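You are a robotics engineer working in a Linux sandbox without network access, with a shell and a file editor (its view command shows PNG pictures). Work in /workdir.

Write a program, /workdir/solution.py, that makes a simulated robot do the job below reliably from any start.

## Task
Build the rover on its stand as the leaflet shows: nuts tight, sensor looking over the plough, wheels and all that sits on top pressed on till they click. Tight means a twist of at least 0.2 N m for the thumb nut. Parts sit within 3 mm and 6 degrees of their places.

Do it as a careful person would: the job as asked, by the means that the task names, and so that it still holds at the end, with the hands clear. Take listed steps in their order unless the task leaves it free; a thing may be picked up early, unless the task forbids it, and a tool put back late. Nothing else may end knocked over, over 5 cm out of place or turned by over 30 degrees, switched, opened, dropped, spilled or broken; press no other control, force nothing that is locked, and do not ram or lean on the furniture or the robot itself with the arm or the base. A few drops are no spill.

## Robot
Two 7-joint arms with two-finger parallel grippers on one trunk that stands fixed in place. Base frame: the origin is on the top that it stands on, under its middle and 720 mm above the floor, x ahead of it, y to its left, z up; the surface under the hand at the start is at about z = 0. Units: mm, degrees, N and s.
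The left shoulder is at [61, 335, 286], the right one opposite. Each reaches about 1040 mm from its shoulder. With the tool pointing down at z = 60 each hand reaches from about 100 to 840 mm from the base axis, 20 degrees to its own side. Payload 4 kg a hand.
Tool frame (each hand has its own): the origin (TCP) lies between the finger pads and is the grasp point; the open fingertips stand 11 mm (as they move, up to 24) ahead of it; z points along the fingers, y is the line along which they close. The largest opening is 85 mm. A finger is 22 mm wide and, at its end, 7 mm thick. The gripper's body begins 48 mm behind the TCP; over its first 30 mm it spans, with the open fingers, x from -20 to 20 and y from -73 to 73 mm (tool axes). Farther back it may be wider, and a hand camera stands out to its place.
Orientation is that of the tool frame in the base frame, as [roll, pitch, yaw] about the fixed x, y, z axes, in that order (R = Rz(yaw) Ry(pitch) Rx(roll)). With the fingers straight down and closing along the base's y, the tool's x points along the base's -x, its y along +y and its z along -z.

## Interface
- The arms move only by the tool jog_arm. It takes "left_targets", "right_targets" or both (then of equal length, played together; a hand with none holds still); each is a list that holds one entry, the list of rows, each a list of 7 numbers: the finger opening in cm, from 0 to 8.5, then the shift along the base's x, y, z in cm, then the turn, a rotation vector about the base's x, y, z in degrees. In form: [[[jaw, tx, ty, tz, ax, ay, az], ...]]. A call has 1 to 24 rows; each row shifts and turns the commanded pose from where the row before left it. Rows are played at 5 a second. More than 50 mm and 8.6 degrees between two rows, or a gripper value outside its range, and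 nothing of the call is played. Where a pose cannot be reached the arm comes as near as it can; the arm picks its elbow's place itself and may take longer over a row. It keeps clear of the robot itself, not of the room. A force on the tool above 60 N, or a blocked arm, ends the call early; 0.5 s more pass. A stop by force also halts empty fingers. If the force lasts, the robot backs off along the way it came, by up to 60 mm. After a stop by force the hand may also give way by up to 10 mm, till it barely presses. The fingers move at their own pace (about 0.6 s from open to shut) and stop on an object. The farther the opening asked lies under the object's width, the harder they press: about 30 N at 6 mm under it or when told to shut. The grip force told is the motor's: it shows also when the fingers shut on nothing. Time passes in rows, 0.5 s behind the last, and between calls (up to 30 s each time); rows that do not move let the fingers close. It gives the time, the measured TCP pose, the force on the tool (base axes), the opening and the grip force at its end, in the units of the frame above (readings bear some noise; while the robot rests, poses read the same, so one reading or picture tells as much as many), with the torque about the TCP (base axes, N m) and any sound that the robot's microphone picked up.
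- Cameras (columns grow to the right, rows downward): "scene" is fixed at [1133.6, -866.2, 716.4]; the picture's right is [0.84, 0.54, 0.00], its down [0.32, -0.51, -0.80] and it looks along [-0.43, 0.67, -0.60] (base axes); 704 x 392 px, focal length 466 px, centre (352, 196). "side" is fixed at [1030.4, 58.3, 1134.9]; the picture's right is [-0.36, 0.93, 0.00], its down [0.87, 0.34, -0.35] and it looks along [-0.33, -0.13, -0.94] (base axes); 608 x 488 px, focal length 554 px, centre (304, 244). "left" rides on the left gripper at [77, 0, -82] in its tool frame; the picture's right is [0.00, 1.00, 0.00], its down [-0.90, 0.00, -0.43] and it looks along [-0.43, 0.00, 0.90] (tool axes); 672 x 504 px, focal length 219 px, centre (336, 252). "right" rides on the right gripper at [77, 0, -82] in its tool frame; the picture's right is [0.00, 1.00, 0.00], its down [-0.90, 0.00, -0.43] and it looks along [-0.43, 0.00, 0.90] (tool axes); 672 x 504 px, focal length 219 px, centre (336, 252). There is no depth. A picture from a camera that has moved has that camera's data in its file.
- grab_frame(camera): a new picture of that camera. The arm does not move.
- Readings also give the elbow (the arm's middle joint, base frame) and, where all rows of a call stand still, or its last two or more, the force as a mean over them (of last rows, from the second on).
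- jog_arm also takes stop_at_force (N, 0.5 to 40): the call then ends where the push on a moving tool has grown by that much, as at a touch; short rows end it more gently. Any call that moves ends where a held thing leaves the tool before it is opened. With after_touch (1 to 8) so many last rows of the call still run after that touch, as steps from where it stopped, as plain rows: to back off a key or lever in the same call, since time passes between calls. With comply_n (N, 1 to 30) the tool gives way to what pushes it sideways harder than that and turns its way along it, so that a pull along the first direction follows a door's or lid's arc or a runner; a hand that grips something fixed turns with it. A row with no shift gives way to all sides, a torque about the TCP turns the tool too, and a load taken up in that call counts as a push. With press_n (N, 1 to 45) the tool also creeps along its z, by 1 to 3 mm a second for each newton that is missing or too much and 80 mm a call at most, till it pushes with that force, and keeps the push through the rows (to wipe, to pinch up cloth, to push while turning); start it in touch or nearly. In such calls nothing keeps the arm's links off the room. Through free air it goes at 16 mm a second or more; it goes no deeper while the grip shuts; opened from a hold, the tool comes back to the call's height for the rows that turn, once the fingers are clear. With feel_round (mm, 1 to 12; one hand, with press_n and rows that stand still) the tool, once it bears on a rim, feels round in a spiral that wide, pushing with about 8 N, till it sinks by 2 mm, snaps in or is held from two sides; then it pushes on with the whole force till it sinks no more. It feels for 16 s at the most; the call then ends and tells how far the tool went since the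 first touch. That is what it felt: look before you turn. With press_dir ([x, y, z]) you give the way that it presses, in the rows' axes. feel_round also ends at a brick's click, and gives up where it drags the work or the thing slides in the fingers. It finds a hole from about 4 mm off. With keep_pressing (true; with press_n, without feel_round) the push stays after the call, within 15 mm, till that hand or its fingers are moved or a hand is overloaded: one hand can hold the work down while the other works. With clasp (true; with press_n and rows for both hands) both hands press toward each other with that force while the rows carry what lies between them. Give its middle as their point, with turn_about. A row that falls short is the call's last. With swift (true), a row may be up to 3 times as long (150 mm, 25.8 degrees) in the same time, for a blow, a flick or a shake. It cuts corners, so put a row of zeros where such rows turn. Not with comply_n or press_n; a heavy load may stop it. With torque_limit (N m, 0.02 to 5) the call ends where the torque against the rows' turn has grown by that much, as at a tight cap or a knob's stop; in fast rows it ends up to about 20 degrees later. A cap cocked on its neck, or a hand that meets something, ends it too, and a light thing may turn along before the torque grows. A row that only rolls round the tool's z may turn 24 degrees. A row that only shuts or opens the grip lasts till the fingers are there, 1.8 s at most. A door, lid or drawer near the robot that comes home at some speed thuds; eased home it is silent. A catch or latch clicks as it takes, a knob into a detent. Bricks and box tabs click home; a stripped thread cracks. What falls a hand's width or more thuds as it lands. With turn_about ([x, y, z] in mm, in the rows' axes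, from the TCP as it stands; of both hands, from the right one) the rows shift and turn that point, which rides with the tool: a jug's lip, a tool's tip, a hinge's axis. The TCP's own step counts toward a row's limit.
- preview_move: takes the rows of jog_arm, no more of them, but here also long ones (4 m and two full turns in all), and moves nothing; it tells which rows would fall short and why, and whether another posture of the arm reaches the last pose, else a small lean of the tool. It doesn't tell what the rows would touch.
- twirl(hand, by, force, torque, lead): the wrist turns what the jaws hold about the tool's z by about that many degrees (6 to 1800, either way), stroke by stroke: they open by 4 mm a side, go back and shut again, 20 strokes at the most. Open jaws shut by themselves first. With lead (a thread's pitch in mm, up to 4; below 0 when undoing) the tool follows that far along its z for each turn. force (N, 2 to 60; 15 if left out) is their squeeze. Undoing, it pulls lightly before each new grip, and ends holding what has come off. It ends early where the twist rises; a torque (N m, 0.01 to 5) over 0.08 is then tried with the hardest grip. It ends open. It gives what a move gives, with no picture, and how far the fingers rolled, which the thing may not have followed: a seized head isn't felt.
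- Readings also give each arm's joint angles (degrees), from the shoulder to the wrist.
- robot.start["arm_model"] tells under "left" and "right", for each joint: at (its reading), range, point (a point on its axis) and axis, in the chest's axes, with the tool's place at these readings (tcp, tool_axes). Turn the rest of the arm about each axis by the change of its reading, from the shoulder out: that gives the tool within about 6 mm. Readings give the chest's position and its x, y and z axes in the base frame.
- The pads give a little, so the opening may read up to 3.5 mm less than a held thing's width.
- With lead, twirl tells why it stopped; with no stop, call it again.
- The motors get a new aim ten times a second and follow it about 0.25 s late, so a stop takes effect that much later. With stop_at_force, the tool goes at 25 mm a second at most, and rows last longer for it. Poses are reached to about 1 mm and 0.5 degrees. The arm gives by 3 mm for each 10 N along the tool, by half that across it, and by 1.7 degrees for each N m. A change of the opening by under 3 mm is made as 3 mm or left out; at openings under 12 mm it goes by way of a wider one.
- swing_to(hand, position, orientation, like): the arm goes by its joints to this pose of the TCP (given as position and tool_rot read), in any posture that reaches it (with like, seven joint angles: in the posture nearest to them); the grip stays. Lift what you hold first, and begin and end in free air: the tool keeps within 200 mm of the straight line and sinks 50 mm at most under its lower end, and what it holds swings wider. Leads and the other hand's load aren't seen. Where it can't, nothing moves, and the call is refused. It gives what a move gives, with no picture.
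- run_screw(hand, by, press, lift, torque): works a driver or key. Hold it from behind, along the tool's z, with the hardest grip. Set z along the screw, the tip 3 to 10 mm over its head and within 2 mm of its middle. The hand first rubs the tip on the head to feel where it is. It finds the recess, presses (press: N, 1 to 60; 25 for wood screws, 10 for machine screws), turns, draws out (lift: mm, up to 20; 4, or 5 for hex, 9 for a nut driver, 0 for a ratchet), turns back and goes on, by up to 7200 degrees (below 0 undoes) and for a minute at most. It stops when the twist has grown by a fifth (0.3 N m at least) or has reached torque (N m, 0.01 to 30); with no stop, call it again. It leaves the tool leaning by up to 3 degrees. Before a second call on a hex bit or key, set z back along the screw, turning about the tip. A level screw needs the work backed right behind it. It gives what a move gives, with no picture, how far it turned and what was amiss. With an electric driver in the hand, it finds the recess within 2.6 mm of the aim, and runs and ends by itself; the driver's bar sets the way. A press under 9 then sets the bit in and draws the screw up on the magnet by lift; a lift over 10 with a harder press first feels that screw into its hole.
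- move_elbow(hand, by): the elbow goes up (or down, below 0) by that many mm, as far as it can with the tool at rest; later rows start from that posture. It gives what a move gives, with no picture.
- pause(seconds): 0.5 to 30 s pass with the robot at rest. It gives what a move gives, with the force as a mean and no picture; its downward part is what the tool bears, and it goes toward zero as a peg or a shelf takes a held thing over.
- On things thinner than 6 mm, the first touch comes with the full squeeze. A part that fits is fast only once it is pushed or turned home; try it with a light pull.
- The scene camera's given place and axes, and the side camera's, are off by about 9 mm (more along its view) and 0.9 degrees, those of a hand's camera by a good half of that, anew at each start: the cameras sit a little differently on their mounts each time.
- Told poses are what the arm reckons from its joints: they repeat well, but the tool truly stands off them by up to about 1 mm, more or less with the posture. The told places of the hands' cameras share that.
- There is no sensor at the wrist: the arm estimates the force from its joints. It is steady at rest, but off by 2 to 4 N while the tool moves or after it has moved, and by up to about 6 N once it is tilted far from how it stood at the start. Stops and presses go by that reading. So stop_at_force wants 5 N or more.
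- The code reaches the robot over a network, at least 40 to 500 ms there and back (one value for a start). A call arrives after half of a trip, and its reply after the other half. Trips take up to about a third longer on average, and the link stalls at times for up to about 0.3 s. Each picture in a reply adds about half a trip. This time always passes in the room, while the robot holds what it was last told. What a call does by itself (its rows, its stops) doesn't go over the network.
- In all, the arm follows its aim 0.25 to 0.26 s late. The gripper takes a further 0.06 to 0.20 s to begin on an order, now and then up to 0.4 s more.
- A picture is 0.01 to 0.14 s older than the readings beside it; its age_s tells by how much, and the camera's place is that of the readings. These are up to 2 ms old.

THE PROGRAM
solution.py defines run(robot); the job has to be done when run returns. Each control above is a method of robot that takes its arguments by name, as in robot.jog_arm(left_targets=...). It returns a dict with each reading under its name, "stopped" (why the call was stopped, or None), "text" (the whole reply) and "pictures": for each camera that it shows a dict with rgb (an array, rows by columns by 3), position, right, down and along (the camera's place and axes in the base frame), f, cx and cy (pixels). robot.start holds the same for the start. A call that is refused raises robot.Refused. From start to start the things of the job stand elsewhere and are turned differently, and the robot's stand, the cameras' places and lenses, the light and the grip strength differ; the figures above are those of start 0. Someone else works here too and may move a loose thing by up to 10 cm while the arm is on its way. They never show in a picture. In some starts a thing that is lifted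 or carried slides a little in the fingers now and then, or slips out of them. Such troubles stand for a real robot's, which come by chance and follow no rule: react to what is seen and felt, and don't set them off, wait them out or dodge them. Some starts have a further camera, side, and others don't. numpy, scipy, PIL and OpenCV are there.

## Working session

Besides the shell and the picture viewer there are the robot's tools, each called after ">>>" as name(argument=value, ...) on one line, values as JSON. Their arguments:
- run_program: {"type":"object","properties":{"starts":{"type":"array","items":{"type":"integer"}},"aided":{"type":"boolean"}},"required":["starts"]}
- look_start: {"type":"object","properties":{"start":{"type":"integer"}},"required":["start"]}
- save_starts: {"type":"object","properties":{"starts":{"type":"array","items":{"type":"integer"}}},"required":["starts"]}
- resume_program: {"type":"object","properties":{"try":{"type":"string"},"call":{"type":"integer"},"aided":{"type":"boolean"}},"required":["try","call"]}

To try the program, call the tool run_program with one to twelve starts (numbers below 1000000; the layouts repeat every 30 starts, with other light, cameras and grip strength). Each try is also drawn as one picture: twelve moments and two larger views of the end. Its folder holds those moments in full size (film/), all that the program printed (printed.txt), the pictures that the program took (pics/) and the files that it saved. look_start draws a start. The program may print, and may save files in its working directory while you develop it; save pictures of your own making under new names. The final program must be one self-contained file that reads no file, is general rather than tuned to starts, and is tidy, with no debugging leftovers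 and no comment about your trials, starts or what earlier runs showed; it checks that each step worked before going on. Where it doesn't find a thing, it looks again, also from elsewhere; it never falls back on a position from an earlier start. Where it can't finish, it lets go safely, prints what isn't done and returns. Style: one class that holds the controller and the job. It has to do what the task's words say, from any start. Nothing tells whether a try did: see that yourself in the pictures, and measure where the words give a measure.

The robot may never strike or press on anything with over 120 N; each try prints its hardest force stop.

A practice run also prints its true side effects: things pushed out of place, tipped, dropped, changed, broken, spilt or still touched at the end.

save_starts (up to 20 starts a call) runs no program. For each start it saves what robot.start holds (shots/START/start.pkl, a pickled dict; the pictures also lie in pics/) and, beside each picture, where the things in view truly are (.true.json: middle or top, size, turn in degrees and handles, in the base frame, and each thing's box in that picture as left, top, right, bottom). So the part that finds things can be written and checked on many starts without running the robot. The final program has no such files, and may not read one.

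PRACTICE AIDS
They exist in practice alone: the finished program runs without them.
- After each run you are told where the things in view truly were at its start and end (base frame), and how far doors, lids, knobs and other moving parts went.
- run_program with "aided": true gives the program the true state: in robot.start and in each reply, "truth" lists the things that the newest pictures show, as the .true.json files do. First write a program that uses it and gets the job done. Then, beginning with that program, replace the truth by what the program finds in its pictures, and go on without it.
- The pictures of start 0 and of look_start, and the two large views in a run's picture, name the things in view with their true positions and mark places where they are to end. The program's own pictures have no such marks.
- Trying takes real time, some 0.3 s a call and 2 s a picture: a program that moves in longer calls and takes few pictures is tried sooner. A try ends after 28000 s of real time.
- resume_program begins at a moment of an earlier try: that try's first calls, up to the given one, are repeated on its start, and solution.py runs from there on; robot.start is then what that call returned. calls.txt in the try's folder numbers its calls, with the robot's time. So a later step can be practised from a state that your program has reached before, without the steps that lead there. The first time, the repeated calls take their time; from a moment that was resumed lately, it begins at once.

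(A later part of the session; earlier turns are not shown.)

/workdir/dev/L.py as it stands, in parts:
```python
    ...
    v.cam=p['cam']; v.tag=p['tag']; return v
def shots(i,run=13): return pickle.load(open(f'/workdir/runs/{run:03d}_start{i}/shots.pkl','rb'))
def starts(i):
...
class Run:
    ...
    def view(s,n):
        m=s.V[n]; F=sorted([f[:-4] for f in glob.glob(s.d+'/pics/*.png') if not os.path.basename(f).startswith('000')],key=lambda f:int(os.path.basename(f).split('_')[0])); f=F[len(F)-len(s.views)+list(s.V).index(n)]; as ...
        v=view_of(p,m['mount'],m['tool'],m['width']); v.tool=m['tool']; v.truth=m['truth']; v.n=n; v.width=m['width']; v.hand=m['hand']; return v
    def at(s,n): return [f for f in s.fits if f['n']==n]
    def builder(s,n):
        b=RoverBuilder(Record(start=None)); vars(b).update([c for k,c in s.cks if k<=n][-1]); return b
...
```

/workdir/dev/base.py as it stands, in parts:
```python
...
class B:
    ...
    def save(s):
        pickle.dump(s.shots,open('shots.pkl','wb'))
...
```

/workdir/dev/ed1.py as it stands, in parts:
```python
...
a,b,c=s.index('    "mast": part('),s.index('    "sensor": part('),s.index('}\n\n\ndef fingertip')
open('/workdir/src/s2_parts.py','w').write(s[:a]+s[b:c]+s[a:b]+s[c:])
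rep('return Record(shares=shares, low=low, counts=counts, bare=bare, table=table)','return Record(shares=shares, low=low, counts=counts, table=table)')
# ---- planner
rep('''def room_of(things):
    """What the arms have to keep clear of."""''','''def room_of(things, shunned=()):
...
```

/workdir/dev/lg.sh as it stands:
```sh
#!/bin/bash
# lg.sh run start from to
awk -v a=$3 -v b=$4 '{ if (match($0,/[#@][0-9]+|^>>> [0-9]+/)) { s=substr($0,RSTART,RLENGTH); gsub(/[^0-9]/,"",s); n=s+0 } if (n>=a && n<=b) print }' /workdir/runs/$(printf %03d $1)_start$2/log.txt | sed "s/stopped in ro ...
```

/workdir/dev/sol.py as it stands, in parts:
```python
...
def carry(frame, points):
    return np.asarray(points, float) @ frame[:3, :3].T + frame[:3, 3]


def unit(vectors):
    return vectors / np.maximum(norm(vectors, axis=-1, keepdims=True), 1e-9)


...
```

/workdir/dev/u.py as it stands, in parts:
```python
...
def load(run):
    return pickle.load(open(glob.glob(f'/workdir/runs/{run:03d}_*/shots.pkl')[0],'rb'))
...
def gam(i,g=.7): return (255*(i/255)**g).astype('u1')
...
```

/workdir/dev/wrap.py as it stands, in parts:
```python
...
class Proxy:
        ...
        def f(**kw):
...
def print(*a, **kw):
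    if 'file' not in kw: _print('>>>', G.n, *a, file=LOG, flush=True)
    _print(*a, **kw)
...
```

```bash
cd /workdir; dev/lg.sh 21 39 24 93 130 | cut -c1-110; dev/lg.sh 21 54 655 700 130 | cut -c1-120;  dev/lg.sh 21 50 455 470 130 | cut -c1-120; cd dev; cat > t38.py <<'E'
from L import *
R=Run('021_start55'); b=R.builder(30); lf=[t for t in b.fixtures if t.kind=='leaflet'][0]
C=carry(lf.pose,np.array([[-158,-210,276],[-158,210,276],[0,210,3],[0,-210,3.]]))
W,H=1400,1050; acc=np.zeros((H,W,3)); wt=np.zeros((H,W,1))
for n in R.V:
    v=R.view(n); c=carry(inv(v.pose),C)
    K=np.c_[np.eye(3,2)*v.focal,[*v.centre,1]]; M=K@np.c_[(c[1]-c[0])/W,(c[3]-c[0])/H,c[0]]
    yy,xx=np.indices((H,W)); z=M[2,0]*xx+M[2,1]*yy+M[2,2]
    nrm=unit(np.cross(c[1]-c[0],c[3]-c[0])); res=abs(nrm@c[0])/np.maximum(z,30)**3
    fl=cv2.INTER_CUBIC|cv2.WARP_INVERSE_MAP
    if any(f['by']=='measure_load' for f in R.at(n)): continue
    w=(cv2.warpPerspective(v.open.astype('f4'),M,(W,H),flags=fl)>.99)*(z>30)*(res*1e4)**6
    acc+=cv2.warpPerspective(v.image,M,(W,H),flags=fl)*w[...,None]; wt+=w[...,None]
im=acc/(wt+1e-30); im=np.clip(im/np.percentile(im,98),0,1)**.8*255
Image.fromarray(im.astype('u1')).save('/workdir/tmp/a.jpg',quality=88)
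E
python t38.py
```

```text
@24 t46.2 motor: motor from [672.8  32.1  15.8] to [ 528.1 -167.7   42.3] left cost 4 lean 0/0 w25 open 41/35 
approach #28 motor 0.48 [-0.4 0.8 0|0.1 0 0] 
ld #40 motor 0.62 [0.4 0.4 -0.2|0 -0.6 -0.2] 
rover #40 0.49 [0.9 -0.1 0|-0.1 -0.1 -0.1]
ld #43 motor 0.63 [-0.9 -0.2 -0.1|0 -0.4 -0.1] 
rover #43 0.53 [0.8 0.3 -0.1|-0.1 0.1 0]
#47 t112.6 {stop: 6} off [0.6 -0.3 16.4|-0.2 -0.3 0] F [0.1, 1.1, 2.4] w 24.7  force
#51 t118.0 {stop: 6} off [1.3 -1.0 16.4|-0.4 0.1 -0.1] F [1.5, -0.6, 0.6] w 24.7  force
#55 t123.5 {stop: 6} off [1.7 -0.2 16.5|-0.3 0.1 -0.2] F [1.4, -1.5, 0.3] w 24.7  force
#59 t128.8 {stop: 6} off [0.6 -1.8 16.6|-0.3 0.2 0.3] F [2.8, 0.1, 0.4] w 24.7  force
#63 t134.6 {stop: 6} off [0.9 2.2 14.3|-0.3 0.2 0.3] F [1.5, 0.6, 1.6] w 24.7  force
#67 t139.9 {stop: 6} off [0.8 -1.8 16.3|-0.3 0.2 0.3] F [0.7, 0.1, 0.6] w 24.7  force
#71 t145.5 {stop: 6} off [0.9 2.3 14.3|-0.2 0.2 0.3] F [0.4, 0.4, 0.7] w 24.5  force
#75 t150.4 {stop: 6} off [0.9 -1.9 16.5|-0.2 -0.3 0] F [2.0, 3.8, 0.8] w 24.5  force
#79 t155.8 {stop: 6} off [0.5 3.6 14.2|0 -0.1 0.1] F [1.1, 1.5, 0.9] w 24.5  force
#83 t161.2 {stop: 6} off [2.6 -2.1 16.7|-0.3 -0.2 0.1] F [1.8, 1.4, 0.9] w 24.5  force
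#87 t166.0 {stop: 6} off [1.4 4.0 15.9|-0.2 -0.1 0] F [1.6, -0.4, 0.9] w 24.5  force
#88 t174.9 {press_n: 12, feel_round: 3} off [1.5 1.8 -1.0|0.6 0.2 1.0] F [0.7, -0.4, 1.6] w 24.5  it sank and 
ld #89 motor 0.44 [-0.2 0.1 -0.1|0 -0.5 0.1] 
rover #89 0.55 [1.4 0.7 0|-0.1 0.1 0.2]
is_seated #93 motor 0.54 [-0.3 -0.3 0.4|0.5 0 1.1] 
@93 t180.2 motor: motor from [ 758.1 -357.8   16.7] to [ 528.2 -232.1   42.3] right cost 7 lean 15/0 w25 open 
ld #658 mast 0.49 [0.1 -0.2 0|0.1 0.2 0] 
rover #658 0.55 [-0.6 0.5 0.6|-0.1 -0.2 0.4]
ld #661 mast 0.44 [-1.4 0.3 0|0.1 -0.1 0] 
rover #661 0.48 [-0.3 0.6 0|-0.1 -0.3 0.4]
#665 t1681.9 {stop: 6} off [0.5 -0.4 12.8|0 -0.7 0.1] F [0.4, 0.7, 2.2] w 4.1  force
#666 t1690.1 {press_n: 12, feel_round: 3} off [-0.1 -1.5 3.3|0.8 -1.3 0.5] F [0.4, 1.5, 2.8] w 4.1  it sank and bears   
push #667 [0.3 -1.4 3.7|1.0 -0.9 0.2] [-0.5, 1.6, 6.7]  
push #668 [0.4 -1.5 3.7|1.0 -0.9 0.2] [-1.8, 2.2, 12.6]  
push #669 [0.6 -1.6 3.6|1.0 -1.1 0.2] [-1.7, 2.3, 15.5]  
push #670 [0.7 -1.5 3.4|1.1 -1.1 0.2] [-2.8, 2.8, 21.2]  
push #671 [0.9 -1.6 3.1|0.4 -1.4 0.2] [-2.1, 3.2, 24.3]  
push #672 [0.4 -1.8 2.9|0.9 -0.8 0.2] [-1.8, 3.5, 28.1]  
push #673 [0.7 -1.9 2.8|0.8 -1.3 0.3] [-3.6, 3.3, 33.5]  
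push #674 [0.9 -0.6 3.1|2.2 -1.1 0.3] [-5.1, 3.1, 34.2]  
push #675 [0.8 -2.3 2.5|-0.2 -1.2 0.3] [-3.1, 3.4, 31.3]  
push #676 [0.6 -2.1 2.6|0.5 -1.2 0.4] [-3.0, 2.9, 31.7]  
push #677 [0.2 -2.1 2.3|0.7 -0.1 0.3] [-0.9, 2.4, 30.9]  
push #678 [1.5 -2.0 2.2|0.8 -2.2 0.2] [-5.0, 3.5, 31.8]  
push #679 [1.0 -1.7 2.2|0.8 -1.3 0.2] [-3.7, 3.4, 31.7]  
push #680 [0.6 -1.3 2.4|0.8 -0.9 0.2] [0.5, 2.5, 1.9]  
ld #681 mast 0.39 [0.5 0.3 0|0.1 0 0.1] 
rover #681 0.45 [-0.6 0.7 0.1|0 -0.2 0.3]
ld #684 mast 0.51 [-2.6 0.1 0|-0.1 -0.4 0] 
rover #684 0.47 [-0.7 0.2 0.2|0 -0.3 0.5]
ld #687 mast 0.52 [0.4 -0.2 0.1|-0.1 -1.6 0] 
rover #687 0.44 [-0.5 0.4 0.1|-0.1 -0.3 0.5]
#691 t1723.4 {stop: 6} off [-0.1 -0.5 10.3|-0.2 -0.6 0.5] F [0.6, 0.9, 1.5] w 4.1  force
#692 t1727.2 {press_n: 12, feel_round: 3} off [-0.9 1.4 0.6|0.2 0.3 0.4] F [1.3, 0, 2.6] w 4.1  it sank and bears   
push #693 [-0.2 1.8 1.0|0.3 0.6 -0.1] [0.3, 0.4, 6.1]  
push #694 [-0.2 1.8 1.0|0.4 0.7 -0.1] [-1.0, 0.8, 11.9]  
push #695 [0 1.8 1.0|0.5 0.6 0] [-1.3, 2.1, 15.7]  
push #696 [-0.1 1.5 0.3|0.4 0.5 0] [-1.6, 1.9, 19.9]  
push #697 [0 1.5 -0.2|0.4 0.5 0] [-2.3, 2.1, 22.9]  
push #698 [0 2.1 -4.6|0.3 0.5 -0.5] [-0.7, 1.7, 18.5]  snap
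push #699 [-0.2 2.0 -4.5|0.3 0.6 0] [0.3, 0.4, 2.3]  
ld #466 battery 0.20 [3.1 -0.4 -0.2|0.1 -0.7 -0.4] 
rover #466 0.58 [-0.3 0.7 0|0 -0.1 -0.1]
>>> 466 Trying again: the battery sits badly in the fingers.
ld #469 battery 0.46 [-1.1 0.3 0.2|0.3 -0.2 -0.7] 
```

View /workdir/tmp/a.jpg

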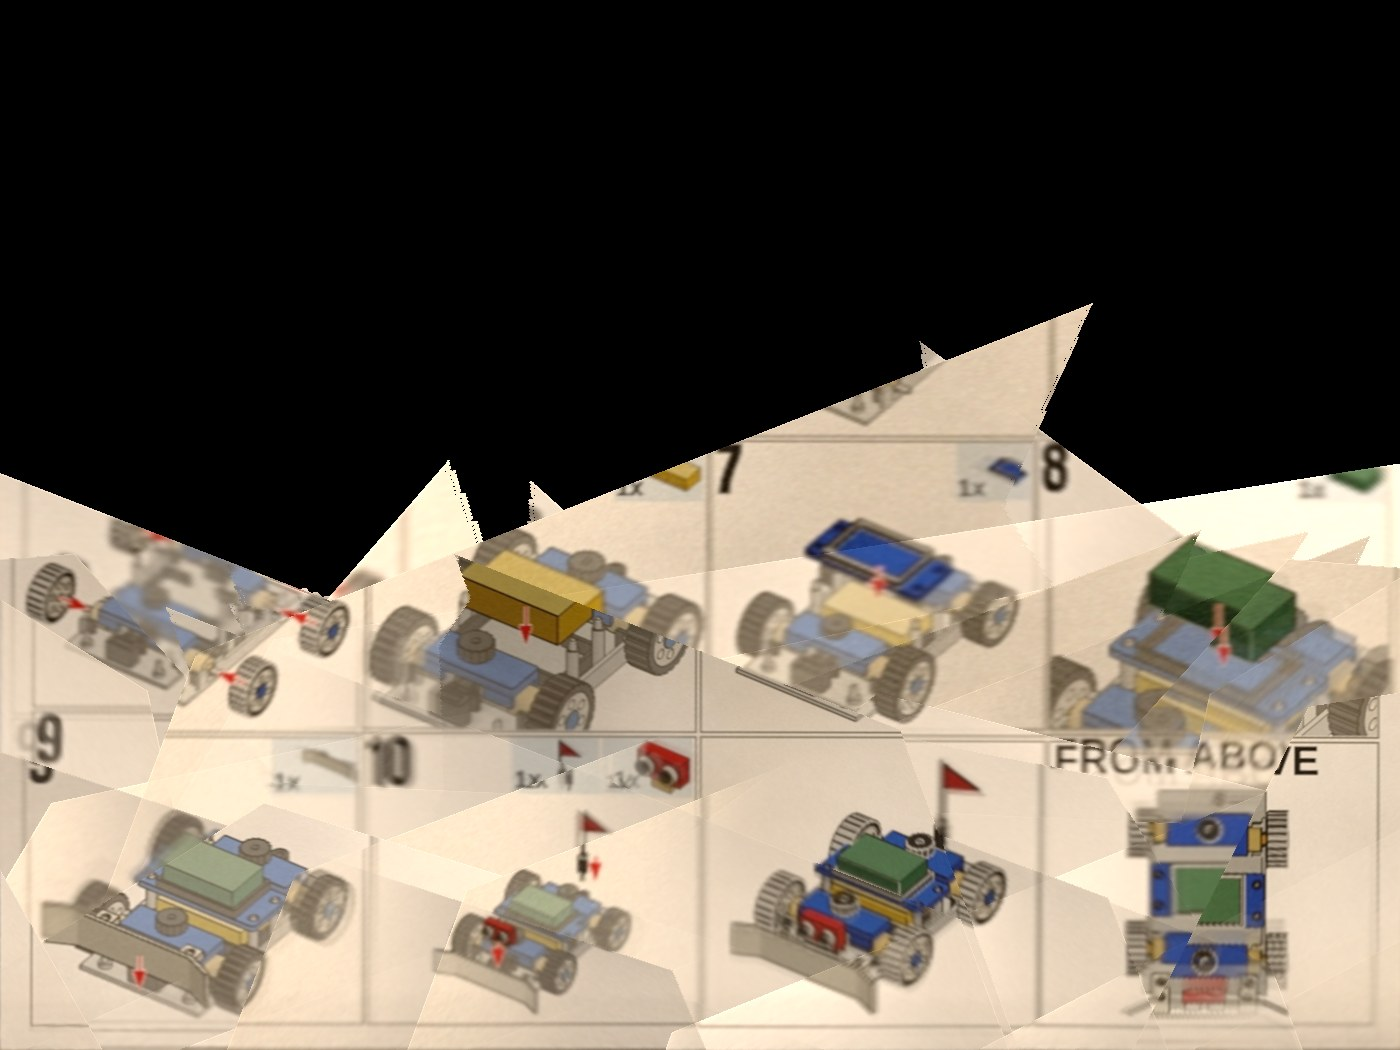

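```bash
cd /workdir; cat src/s1_geometry.py; sed -n 1,40p src/s2_parts.py; cat src/s3_vision.py
```

```text
"""Builds the rover on its stand, step by step as the leaflet shows.

Every thing is modelled as a few coloured convex prisms. The hand cameras find the things by
their colours and measure them by their edges; a planner picks the hand and the grip that suit
both the place where a part lies and its seat. Units are mm, degrees and N; poses are 4 x 4.
"""
from contextlib import suppress
from functools import lru_cache
from itertools import product
from types import SimpleNamespace as Record

import cv2
import numpy as np
from numpy.linalg import inv, norm
from scipy.optimize import least_squares
from scipy.spatial.distance import cdist
from scipy.spatial.transform import Rotation

# ---------------------------------------------------------------------------------- geometry

UP = np.array([0.0, 0.0, 1.0])
SIDES = (-1, 1)
BLACK, PALE, BLUE, RED, GREEN, YELLOW, METAL, ANY = range(8)


def altered(record, **changes):
    return Record(**{**vars(record), **changes})


def pose(at=(0, 0, 0), **turns):
    """The frame at a place, turned about its own axes in the order given."""
    frame = np.eye(4)
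    for axis, angle in turns.items():
        i, j = ("xyz".index(axis) + np.array([1, 2])) % 3
        c, s = np.cos(np.radians(angle)), np.sin(np.radians(angle))
        frame[:, [i, j]] = frame[:, [i, j]] @ [[c, -s], [s, c]]
    frame[:3, 3] = at
    return frame


def motion(steps):
    """The pose for a shift and a rotation vector, or the poses for an array of them."""
    frames = np.tile(np.eye(4), (*steps.shape[:-1], 1, 1))
    turn = Rotation.from_rotvec(steps[..., 3:6].reshape(-1, 3), degrees=True)
    frames[..., :3, :3] = turn.as_matrix().reshape(*steps.shape[:-1], 3, 3)
    frames[..., :3, 3] = steps[..., :3]
    return frames


def shifted(frame, shift):
    return pose(shift) @ frame


def turned(frame, turn):
    """The pose, turned on the spot by a rotation vector."""
    return motion(np.r_[frame[:3, 3], turn]) @ shifted(frame, -frame[:3, 3])


def turn_of(frame):
    return Rotation.from_matrix(frame[:3, :3]).as_rotvec(degrees=True)


def angle_between(a, b):
    return np.degrees(np.arccos(np.clip(a @ b, -1, 1)))


def carry(frame, points):
    return np.asarray(points, float) @ frame[:3, :3].T + frame[:3, 3]


def unit(vectors):
    return vectors / np.maximum(norm(vectors, axis=-1, keepdims=True), 1e-9)


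def span(extent):
    return (-extent, extent) if np.isscalar(extent) else extent


def prism(colour, section, extent, axis=2, smooth=False, solid=True, edged=True):
    """A convex section drawn out along an axis; one that isn't solid only marks its far rim."""
    corners = np.array([np.roll([a, b, c], axis + 1) for c in span(extent) for a, b in section])
    return Record(colour=colour, corners=corners * 1.0, smooth=smooth, solid=solid, edged=edged)


def box(colour, x, y, z, **options):
    (x0, x1), (y0, y1) = span(x), span(y)
    return prism(colour, [(x0, y0), (x1, y0), (x1, y1), (x0, y1)], z, **options)


def rod(colour, radius, extent, at=(0, 0), **options):
    count = 8 if radius < 5 else 14 if radius < 10 else 24
    angles = (np.arange(count) + 0.5) * 2 * np.pi / count
    radius *= np.pi / count / np.sin(np.pi / count)
    section = np.c_[np.cos(angles), np.sin(angles)] * radius + at
    return prism(colour, section, extent, smooth=True, **options)


def hole(radius, level, at=(0, 0), facing=1, axis=2):
    return rod(ANY, radius, (level - facing, level), at, axis=axis, solid=False)


def faces_of(corners):
    """The outward planes of a prism: its sides, then its two ends."""
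    count = len(corners) // 2
    axis, rim = corners[count] - corners[0], corners[:count]
    normals = unit(np.vstack([np.cross(np.roll(rim, -1, 0) - rim, axis), axis, axis]))
    origins = np.vstack([rim, corners[0], corners[count]])
    normals *= np.sign(((origins - corners.mean(0)) * normals).sum(1))[:, None]
    return np.c_[normals, -(normals * origins).sum(1)]


def bulk_of(prisms):
    """What the tests for touching and hiding need of some prisms."""
    faces = [faces_of(p.corners) for p in prisms if p.solid]
    corners = np.vstack([p.corners for p in prisms])
    middle = (corners.min(0) + corners.max(0)) / 2
    return Record(prisms=prisms, walls=np.vstack(faces), corners=corners, middle=middle,
                  firsts=np.cumsum([0] + [len(f) for f in faces[:-1]]),
                  radius=norm(corners - middle, axis=1).max())


def distance_to(shape, points):
    """How far points lie outside a shape; inside it is below zero."""
    heights = shape.walls[:, :3] @ points.T + shape.walls[:, 3:]
    return np.min([part.max(0) for part in np.split(heights, shape.firsts[1:])], 0)


def hidden_by(shape, eye, points):
    start = (shape.walls[:, :3] @ eye + shape.walls[:, 3] + 0.05).astype("f4")
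    end = (points @ shape.walls[:, :3].T + shape.walls[:, 3] + 0.05).astype("f4")
    with np.errstate(all="ignore"):
        crossing = start / (start - end)
    enters = np.where(start > 0, np.where(end > 0, 2, crossing), 0)
    leaves = np.where((start <= 0) & (end > 0), crossing, 1)
    return (np.maximum.reduceat(enters, shape.firsts, 1)
            < np.minimum.reduceat(leaves, shape.firsts, 1)).any(1)


def skin_of(corners, spacing):
    """Points all over a prism, and the number of the face that each lies on."""
    count = len(corners) // 2
    ends = [list(range(count)), list(range(count, 2 * count))]
    sides = [[i, (i + 1) % count, (i + 1) % count + count, i + count] for i in range(count)]
    points, faces = [], []
    for face, ring in enumerate(sides + ends):
        for k in range(1, len(ring) - 1):
            origin = corners[ring[0]]
            legs = corners[ring[k:k + 2]] - origin
            share = norm(np.cross(*legs)) / 2 / spacing ** 2
            number = int(share + len(points) * 0.618 % 1)
            mix = (np.arange(number)[:, None] + len(faces) + 1) * [0.7549, 0.5698] % 1
            points.append(origin + np.where(mix.sum(1, keepdims=True) > 1, 1 - mix, mix) @ legs)
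            faces += [face] * number
    return np.vstack(points), faces


def shape_of(prisms, spacing=2.5):
    """Prisms with their edges and with coloured points on their outside."""
    shape = bulk_of(prisms)
    planes, edges, skin = np.empty((0, 4)), [], []
    for p in prisms:
        n, first, faces = len(p.corners) // 2, len(planes), faces_of(p.corners)
        planes = np.vstack([planes, faces])
        for i in range(n if p.edged else 0):
            j = (i + 1) % n
            kinds = [(i + n, j + n, i, n + 1, True), (i, j, i, n, True),
                     (j, j + n, i, j, not p.smooth)]
            for a, b, f, g, sharp in kinds if p.solid else [(i + n, j + n, n + 1, n + 1, True)]:
                edges.append((p.corners[a], p.corners[b] - p.corners[a],
                              (first + f, first + g), sharp))
        if p.solid:
            points, on = skin_of(p.corners, spacing)
            skin.append(np.c_[points, faces[on, :3], np.full(len(on), p.colour)])
    skin = np.vstack(skin)
    skin = skin[distance_to(shape, skin[:, :3] + 0.2 * skin[:, 3:6]) > 0.1]
    shape.points, shape.normals, shape.colours = skin[:, :3], skin[:, 3:6], skin[:, 6].astype(int)
    shape.starts, shape.runs, shape.between, shape.sharp = map(np.array, zip(*edges))
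    shape.planes = planes
    cloud = np.vstack([shape.corners, shape.points])
    shape.cloud = cloud[np.unique(cloud // (2 * spacing), axis=0, return_index=True)[1]]
    return shape


# ------------------------------------------------------------------------------------ things


def chassis_prisms():
    """The chassis on its stand: origin on the table, x to the front."""
    prisms = [box(PALE, 109.6, 61.7, (26.6, 30.6)), box(ANY, 110, 45, (0, 26), edged=False),
              rod(BLACK, 7.9, (30.6, 50.1), (-98.1, 0)), hole(3.2, 50.1, (-98.1, 0)),
              box(BLACK, (90.4, 106), 15.7, (30.6, 50.1))]
    for s in SIDES:
        prisms += [box(BLACK, (s * 45, s * 79), 4.7, (30.6, 48.2)),
                   rod(METAL, 3, (48.2, 75), (s * 62, 0)),
                   box(BLACK, 25.7, (s * 45.1, s * 47.8), (30.6, 42.4)),
                   box(METAL, 40, (s * 58.4, s * 62), (30.6, 42.2)),
                   rod(METAL, 6.1, (30.6, 34.7), (98.1, s * 44.1)),
                   rod(METAL, 3, (34.7, 46.1), (98.1, s * 44.1)),
                   box(ANY, 21.9, (s * 62.5, s * 66), (0, 31.8), edged=False),
                   box(ANY, (s * 110.2, s * 114.4), 29.9, (0, 31.8), edged=False)]
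    for s, t in product(SIDES, SIDES):
        prisms += [box(BLACK, (s * 23.1, s * 25.7), (t * 16.3, t * 45.1), (30.6, 42.4)),
                   rod(METAL, 4.5, (30.6, 66.4), (s * 16, t * 53.1)),
                   rod(METAL, 3, (66.4, 73.1), (s * 16, t * 53.1))]
        for side in SIDES:
            cradle, wall = s * 62 + side * np.array([[13.1, 17.5], [5.9, 22]])
            prisms += [box(BLACK, cradle, (t * 4.7, t * 12.9), (30.6, 44.4)),
                       box(BLACK, cradle, (t * 48.1, t * 58.2), (30.6, 44.4)),
                       box(METAL, wall, (t * 58.2, t * 62), (30.6, 47.7))]
    return prisms


def clamp_prisms():
    legs = [box(BLUE, (s * 12.9, s * 17), (t * 18.6, t * 44), (0, 10.5))
            for s, t in product(SIDES, SIDES)]
    return [box(BLUE, 17, 44, (10.3, 17.9)), hole(3.8, 17.9)] + legs


def deck_prisms():
    prisms = [box(BLUE, 27.2, 61, (0, 6.2))]
    for s in SIDES:
        prisms += [box(BLACK, (s * 23.8, s * 27.6), 40.8, (6.2, 14.2)),
                   box(BLACK, 27.6, (s * 36.6, s * 40.8), (6.2, 14.2))]
# ------------------------------------------------------------------------------------ vision


def view_of(picture, mount=np.eye(4), tool=None, opening=None):
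    """A picture with its camera's pose; a hand camera's fingers are marked as blind."""
    told = pose(picture["position"])
    axes = np.transpose([picture[name] for name in ("right", "down", "along")])
    told[:3, :3] = Rotation.from_matrix(axes).as_matrix()
    image = cv2.GaussianBlur(np.asarray(picture["rgb"], "f4"), (0, 0), 0.6)
    view = Record(image=image, told=told, pose=told @ mount, focal=picture["f"],
                  centre=np.array([picture["cx"], picture["cy"]]) - 0.5,
                  open=np.ones(image.shape[:2], "u1"), screens=[], tints=[])
    if tool is not None:
        blot(view, view.open, gripper(round(opening)).prisms[2:], tool, 2)
    bench = np.array(list(product(range(300, 900, 10), range(-600, 600, 10), [0])))
    pixels = project(view, bench)
    wood = sample(image, pixels[sample(view.open, pixels) > 0])
    wood = wood[(wood[:, 0] > wood[:, 1]) & (wood[:, 1] > 1.1 * wood[:, 2])]
    view.wood = np.median(wood if len(wood) > 20 else image.reshape(-1, 3), 0)
    return view


def project(view, points):
    seen = (points - view.pose[:3, 3]) @ view.pose[:3, :3]
    return view.focal * seen[..., :2] / np.maximum(seen[..., 2:], 1) + view.centre


def sample(image, pixels):
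    """The picture's values at any array of places; zero outside of it."""
    flat = pixels.reshape(-1, 2).astype("f4")
    grid = np.pad(flat, ((0, 512 - len(flat) % 512), (0, 0))).reshape(-1, 512, 2)
    values = cv2.remap(image, grid, None, cv2.INTER_LINEAR).reshape(-1, *image.shape[2:])
    return values[:len(flat)].reshape(pixels.shape[:-1] + image.shape[2:])


def blot(view, mask, prisms, frame, border):
    """Clears the part of a mask that some prisms cover."""
    for p in prisms:
        outline = cv2.convexHull(project(view, carry(frame, p.corners)).round().astype("i4"))
        cv2.fillConvexPoly(mask, outline, 0)
        if border:
            cv2.polylines(mask, [outline], True, 0, 2 * border)


def without(view, things, border=1):
    """The view, blind also where these things stand."""
    mask = view.open.copy()
    for thing in things:
        blot(view, mask, SHAPES[thing.kind].prisms, thing.pose, border)
    return altered(view, open=mask)


def unexplained(view, things, kept):
    """The view with only a share kept of the colours that these things account for."""
    tints = tints_of(view).copy()
    for colour in range(ANY):
        mask = np.ones_like(view.open)
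        for thing in things:
            blot(view, mask, [p for p in SHAPES[thing.kind].prisms if colour in (p.colour, METAL)
                              or colour <= PALE and p.colour >= METAL], thing.pose, 1)
        tints[..., colour] = tints[..., colour] * np.maximum(mask, kept)
    return altered(view, tints=[tints])


def in_sight(view, shape, frame, points):
    """Which points of a shape are hidden neither by itself nor by the view's screens."""
    shown = sample(view.open, project(view, carry(frame, points))) > 0
    for screen, place in [(shape, frame)] + [(SHAPES[s.kind], s.pose) for s in view.screens]:
        apart = norm(carry(place, screen.middle) - carry(frame, shape.middle))
        if apart < shape.radius + screen.radius + 60:
            shown[shown] = ~hidden_by(screen, carry(inv(place), view.pose[:3, 3]),
                                      carry(inv(place) @ frame, points[shown]))
    return shown


def outline_of(shape, frame, view):
    """Points on the edges that the view shows of a shape, and the edges' directions."""
    eye = carry(inv(frame), view.pose[:3, 3])
    facing = (shape.planes[:, :3] @ eye + shape.planes[:, 3] > 0)[shape.between]
    edges = np.flatnonzero((facing[:, 0] != facing[:, 1]) | (facing[:, 0] & shape.sharp))
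    ends = np.cumsum(norm(shape.runs[edges], axis=1))
    marks = np.arange(0.5, ends[-1], max(1.5, ends[-1] / 1200))
    index = np.searchsorted(ends, marks)
    directions = unit(shape.runs[edges[index]])
    points = (shape.starts + shape.runs)[edges[index]] - (ends[index] - marks)[:, None] * directions
    shown = in_sight(view, shape, frame, points)
    return points[shown], directions[shown]


def match_edges(view, frame, points, directions, reach):
    """For points on a shape's edges, where the picture has an edge within reach (pixels)."""
    pixels = project(view, carry(frame, points))
    along = unit(project(view, carry(frame, points + 0.1 * directions)) - pixels)
    across = along[:, ::-1] * [1, -1]
    steps = np.arange(-reach - 1, reach + 1.01, 0.5)
    lines = pixels[:, None] + steps[:, None] * across[:, None]
    left, middle, right = (sample(view.image, lines + k * along[:, None]) / view.wood
                           for k in (-1, 0, 1))
    profile = (left + middle + right) / 3
    slope = norm(profile[:, 2:] - profile[:, :-2], axis=2)
    before, peak, after = slope[:, :-2], slope[:, 1:-1], slope[:, 2:]
    is_edge = (peak >= before) & (peak > after) & (peak > norm(left - right, axis=2)[:, 2:-2])
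    is_edge &= sample(view.open, lines[:, 2:-2]) > 0
    merit = is_edge * np.sqrt(peak) * np.exp(-(steps[2:-2] / reach) ** 2)
    best = np.arange(len(points)), merit.argmax(1)
    bend = np.minimum(before - 2 * peak + after, -1e-6)
    offsets = steps[2:-2][best[1]] + (is_edge * 0.25 * (before - after) / bend)[best]
    return Record(view=view, points=points, across=across, offsets=offsets,
                  strength=np.sqrt(np.minimum(peak, 0.4)),
                  pixels=pixels + offsets[:, None] * across,
                  weights=is_edge[best] * np.clip((peak[best] - 0.03) / 0.1, 0, 1))


def misses(match, frame, view=None):
    """By how many pixels the edges of a shape at this pose miss the picture's."""
    pixels = project(view or match.view, carry(frame, match.points))
    return ((pixels - match.pixels) * match.across).sum(1)


def best_step(matches, slopes, freedom):
    """Of many steps within the freedom, the one that lays a shape's edges on the strongest."""
    strength = np.vstack([m.strength for m in matches])
    picks, width = np.arange(0, len(strength), len(strength) // 700 + 1), strength.shape[1]
    rng, steps = np.random.default_rng(0), np.zeros((1, 6))
    for spread in (1, 0.4, 0.15):
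        jumps = rng.uniform(-spread, spread, (900, 6)) * freedom
        steps = np.vstack([steps, np.resize(steps, (900, 6)) + jumps])
        columns = np.round(2 * steps @ slopes[:, picks]).astype(int) + width // 2
        merits = strength[picks, columns.clip(0, width - 1)] * (columns >= 0) * (columns < width)
        steps = steps[np.argsort(-merits.sum(1))[:15]]
    return steps[0]


def fit(shape, frame, views, freedom, reaches=(9, 2.5, 2, 1.5), axes=np.eye(4)):
    """Moves a shape till its edges meet the pictures'; gives its pose and the share that do.

    freedom is how far it may be off along and about the axes.
    """
    pivot = axes.copy()
    pivot[:3, 3] = carry(frame, shape.middle)
    rest, step, stiffness = inv(pivot) @ frame, np.zeros(6), 4 / (np.square(freedom) + 1e-6)
    for reach in reaches:
        matches = [match_edges(v, frame, *outline_of(shape, frame, v), reach) for v in views]
        weights = np.concatenate([m.weights for m in matches])
        trials = [pivot @ motion(step + nudge) @ rest for nudge in 0.01 * np.eye(7, 6)]
        errors = np.array([np.concatenate([misses(m, t) for m in matches]) for t in trials])
        slopes = (errors[:6] - errors[6]) * 100
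        change = best_step(matches, slopes, freedom) if reach > 5 else np.zeros(6)
        for scale in () if reach > 5 else (reach, reach / 2, reach / 3):
            weighted = slopes * weights / (1 + ((errors[6] + change @ slopes) / scale) ** 2) ** 2
            change = -np.linalg.solve(weighted @ slopes.T + np.diag(stiffness),
                                      weighted @ errors[6] + stiffness * step)
        step += change
        frame = pivot @ motion(step) @ rest
    met = np.minimum(3 * weights, 1) * np.exp(-((errors[6] + change @ slopes) / 0.9) ** 2)
    return frame, met.sum() / (len(met) + 10)
```

```bash
cd /workdir; cat > dev/lint.py <<'E'
import ast,re,glob,collections
s=''.join(open(f).read() for f in sorted(glob.glob('/workdir/src/s*.py'))); T=ast.parse(s)
for i,l in enumerate(s.split('\n'),1):
    if len(l)>100 or l!=l.rstrip(): print('LONG',i,l.strip())
use=collections.Counter([n.id for n in ast.walk(T) if isinstance(n,ast.Name) and isinstance(n.ctx,ast.Load)]+[n.attr for n in ast.walk(T) if isinstance(n,ast.Attribute) and isinstance(n.ctx,ast.Load)])
for n in ast.walk(T):
    names=[n.name] if isinstance(n,(ast.FunctionDef,ast.ClassDef)) else [a.asname or a.name for a in n.names] if isinstance(n,(ast.Import,ast.ImportFrom)) else [n.id] if isinstance(n,ast.Name) and isinstance(n.ctx,ast.Store) else [k.arg for k in n.keywords if k.arg] if isinstance(n,ast.Call) and getattr(n.func,'id','') in('Record','altered') else []
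    for x in names:
        if not use[x] and x not in('_','__init__'): print('UNUSED',x,n.lineno)
    if isinstance(n,ast.FunctionDef):
        loads={m.id for m in ast.walk(n) if isinstance(m,ast.Name) and isinstance(m.ctx,ast.Load)}
        for x in {a.arg for a in n.args.args}|{m.id for m in ast.walk(n) if isinstance(m,ast.Name) and isinstance(m.ctx,ast.Store)}:
            if x not in loads and x not in('_',): print('LOCAL',n.name,x)
print(len(s.split('\n')),'lines')
E
python dev/lint.py
```

```text
LONG 1786 best = self.plan_chain(thing, attitudes, spot, room, best.cost if best else limit) or best
LOCAL places_at self
1914 lines
```

```bash
cd /workdir; for d in runs/02[01]*; do echo -n "${d#*start}: "; grep -h 'is_seated.*\(mast\|sensor\)' $d/log.txt | tail -2 | awk '{$1="";$2=""; printf "%s", $0}'; echo; done; grep -h 'twirl' runs/021_start55/log.txt | cut -c1-220 | head -4; grep -ho 'HEARD.*' runs/02[01]*/log.txt | awk '{print $2,$3}' | sort | uniq -c; cd dev; cat > t39.py <<'E'
from L import *
ims=[]
for d in sorted(glob.glob('/workdir/runs/'+sys.argv[1])):
    F=sorted(glob.glob(d+'/pics/*.png'),key=lambda f:int(os.path.basename(f).split('_')[0]))
    best=None
    for f in F[-4:]:
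        p=json.load(open(f[:-4]+'.json')); s=-p['along'][0]
        if best is None or s>best[0]: best=(s,f)
    im=gam(np.array(Image.open(best[1]).convert('RGB')),.8)[40:400,96:576].copy(); im=cv2.resize(im,(400,300),interpolation=cv2.INTER_AREA); cv2.putText(im,d.split('start')[1],(5,25),0,.8,(255,0,0),2); ims.append(im)
ims+=[ims[0]*0]*(-len(ims)%4)
Image.fromarray(np.vstack([np.hstack(ims[i:i+4]) for i in range(0,len(ims),4)])).save('/workdir/tmp/a.jpg',quality=90)
E
python t39.py '021*'
```

```text
32:   sensor 0.62 [-0.5 0.2 1.9|0.5 0.8 -0.5]  mast 0.71 [-0.1 -0.5 -0.1|0.7 0.5 0.9]
33:   sensor 0.46 [-0.5 -0.1 2.2|1.4 0.4 -0.0]  mast 0.58 [0.4 0.1 -0.3|-0.4 0.4 0.5]
34:   sensor 0.42 [-0.5 0.7 1.0|0.1 0.9 -0.7]  mast 0.56 [0.1 -0.6 -0.1|0.3 0.6 -0.1]
35:   sensor 0.54 [-0.5 0.2 1.9|0.4 0.3 0.3]  mast 0.69 [-0.7 -0.2 -0.2|0.3 -0.1 2.5]
36:   sensor 0.42 [-1.0 -0.4 2.0|0.8 0.4 0.4]  mast 0.58 [-0.2 0.3 0.3|-0.0 0.8 3.5]
37:   sensor 0.44 [0.3 -0.5 1.4|0.5 1.4 0.6]  mast 0.57 [-1.1 -0.2 1.1|0.4 -0.1 2.3]
38:   sensor 0.49 [-0.6 0.6 1.8|0.5 0.2 0.5]  mast 0.60 [-0.1 -0.9 0.3|0.1 -0.5 0.0]
39:   sensor 0.55 [-0.3 0.2 1.9|0.5 0.3 0.6]  mast 0.64 [0.1 -0.3 0.2|0.4 0.2 0.4]
40:   sensor 0.55 [-1.0 0.0 2.1|0.5 0.7 0.5]  mast 0.67 [0.9 -0.6 0.0|0.4 0.4 -0.8]
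49:   sensor 0.49 [-0.3 0.2 1.8|0.8 -0.4 0.4]  mast 0.69 [0.9 0.4 -0.4|-0.3 1.0 0.2]
50:   sensor 0.58 [-0.3 -0.3 2.1|0.4 0.6 0.6]  mast 0.68 [-1.0 -0.0 -0.5|-0.0 -0.4 1.4]
54:   sensor 0.41 [-0.4 0.0 1.8|-1.1 0.2 -0.8]  mast 0.60 [0.2 -0.1 0.1|0.1 0.3 0.2]
55:   sensor 0.50 [-0.4 0.3 1.5|0.6 1.2 0.2]  mast 0.68 [-0.1 -0.2 -0.5|0.1 0.4 0.7]
66:   sensor 0.50 [-0.4 -0.0 1.9|1.2 0.5 0.0]  mast 0.64 [-1.1 -0.5 0.8|0.1 -0.5 3.6]
   #236 t454.0 twirl {'by': 720} off [528.7, -150.3, 94.3] F [1.7, -1.0, 1.2] w 41.5 None  720.0
   #237 t512.1 twirl {'by': 720} off [528.7, -149.2, 94.0] F [-0.9, -2.9, -0.7] w 41.5 None  720.0
   #238 t570.7 twirl {'by': 720} off [529.1, -149.8, 91.9] F [-1.5, -3.6, 0.6] w 41.5 None  720.0
   #239 t583.8 twirl {'by': 720} off [528.1, -149.3, 92.1] F [0.6, -1.3, -1.8] w 41.5 the twist at the wrist rose to the torque asked   11.0
      5 snap 
      3 thud 
```

View /workdir/tmp/a.jpg

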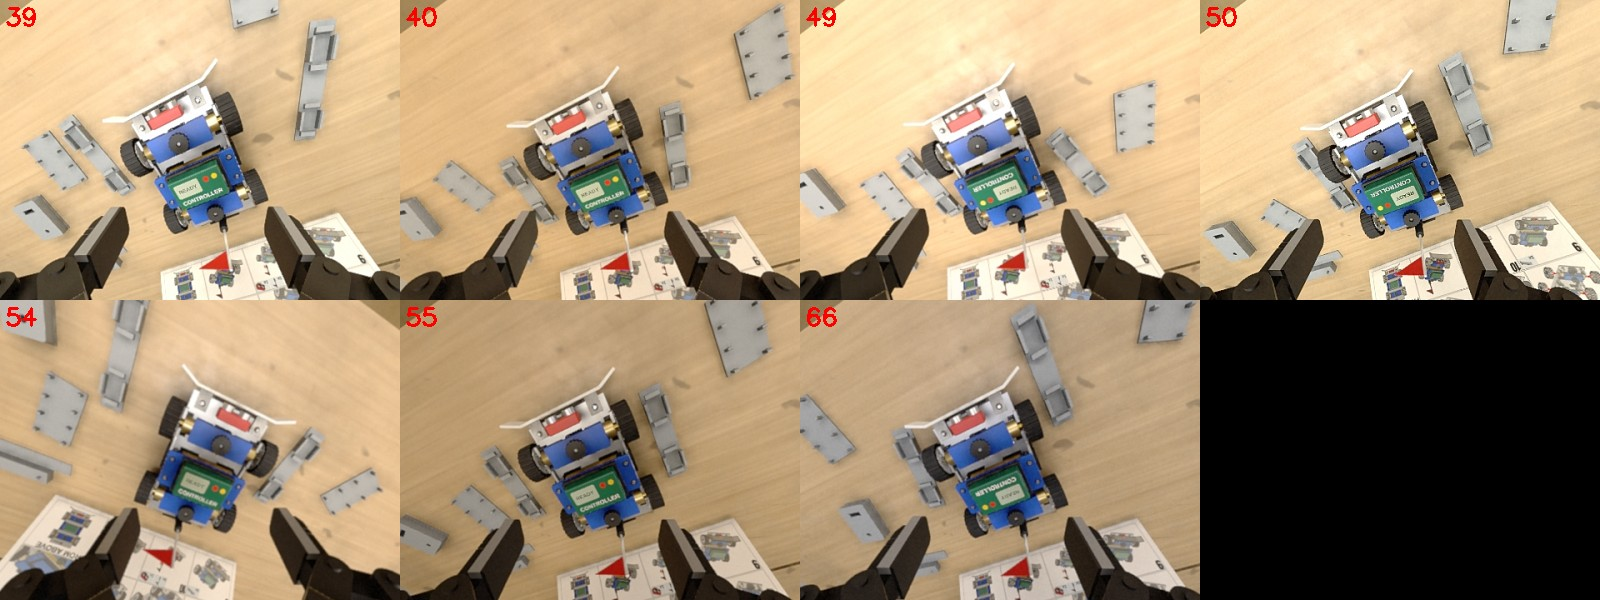

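```bash
cd /workdir; for a in "21 55 561 591" "21 66 559 593" "21 40 580 617"; do dev/lg.sh $a 130 | grep -v 'approach\|@' | cut -c1-105 | tail -12; echo; done
```

```text
is_seated #561 plough 0.71 [0.3 0.1 -0.2|0 0.7 -0.2] 
ld #576 sensor 0.62 [0.7 -0.2 0.1|0.1 -0.9 -0.1] 
rover #576 0.52 [1.1 -0.5 0.4|0 0 -0.3]
ld #579 sensor 0.54 [-0.3 0.3 0|0.2 -0.4 -0.1] 
rover #579 0.52 [1.1 -0.6 0.7|0 0 -0.3]
#583 t1281.2 {stop: 6} off [0.3 -0.8 11.7|-0.2 0.3 -0.4] F [0.2, -4.3, 0.5] w 43.9  force
#584 t1298.4 {press_n: 12, feel_round: 3} off [0.1 -0.6 6.3|-0.5 0.4 -1.2] F [1.2, -6.5, 8.6] w 43.9 None
push #585 [-0.9 0.6 5.5|-0.4 0 -0.3] [-0.9, -6.4, 12.8]  
push #586 [-0.8 0.2 1.8|-0.2 0.1 -0.8] [-0.4, -5.9, 10.5]  snap
push #587 [-0.8 0.3 1.7|-0.3 0.1 -0.3] [-0.7, -6.8, 9.7]  
is_seated #591 sensor 0.60 [-1.0 0.3 0|-0.1 0 0.2] 

rover #575 0.52 [-0.6 -0.6 0|0 0 0.1]
ld #578 sensor 0.58 [0.2 0.2 0|0.1 0.4 -0.1] 
rover #578 0.53 [-0.1 -0.7 0.7|0 0 0.1]
#582 t1313.0 {stop: 6} off [0.3 -0.8 14.8|0.1 -0.1 -0.2] F [1.0, 1.5, 0.3] w 44.0  force
#583 t1318.4 {press_n: 12, feel_round: 3} off [-1.9 -1.1 6.6|0.8 0.7 0.1] F [-1.1, 1.5, 1.4] w 44.0  it s
push #584 [-1.8 -0.6 6.0|0.7 0.7 0] [-3.1, 1.0, 5.5]  
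push #585 [-1.7 -0.6 6.0|0.8 0.5 0] [-3.0, 1.6, 7.5]  
push #586 [-1.7 -0.6 5.7|0.7 0.4 0] [-4.2, 0.9, 11.1]  
push #587 [-1.8 -0.6 5.2|0.7 0.7 -0.1] [-4.5, 1.3, 13.5]  
push #588 [-1.7 -0.7 1.4|0.4 0.6 0] [-1.6, 2.8, 12.3]  snap
push #589 [-1.7 -0.8 1.5|0.5 0.5 0] [-0.3, 3.2, 2.9]  
is_seated #593 sensor 0.55 [-1.2 -0.3 0.5|-0.1 -0.5 -0.1] 

ld #601 sensor 0.58 [0.3 0.2 0.1|0 0.1 0.1] 
rover #601 0.54 [0.6 -0.4 0.6|0 0.1 0.1]
#605 t1433.7 {stop: 6} off [0.3 -0.4 14.4|-0.1 0.1 0.2] F [-3.2, -0.9, -0.4] w 43.9  force
#606 t1439.0 {press_n: 12, feel_round: 3} off [-0.6 -1.0 6.8|0.3 -0.6 0.2] F [-1.3, -0.2, 0.3] w 43.9  it
push #607 [-1.2 -0.9 6.3|0.3 -0.7 0] [-2.6, -0.7, 3.6]  
push #608 [-1.2 -0.9 6.3|0.3 -0.7 0] [-4.0, -1.0, 6.3]  
push #609 [-1.2 -0.8 6.0|0.3 -0.8 0] [-5.8, -1.5, 10.0]  
push #610 [-1.1 -0.7 5.8|0.5 -0.7 0] [-4.8, -1.6, 11.0]  
push #611 [-0.9 -0.4 5.3|0.4 -0.7 -0.1] [-6.4, -1.8, 13.4]  
push #612 [-1.2 -0.7 2.0|0.3 -0.5 0] [-2.6, 0.5, 11.0]  snap
push #613 [-1.2 -0.8 1.9|0.2 -0.5 0] [-1.1, 0.2, 1.1]  
is_seated #617 sensor 0.64 [-1.4 -0.2 0.4|-0.2 -0.5 0.2] 
```

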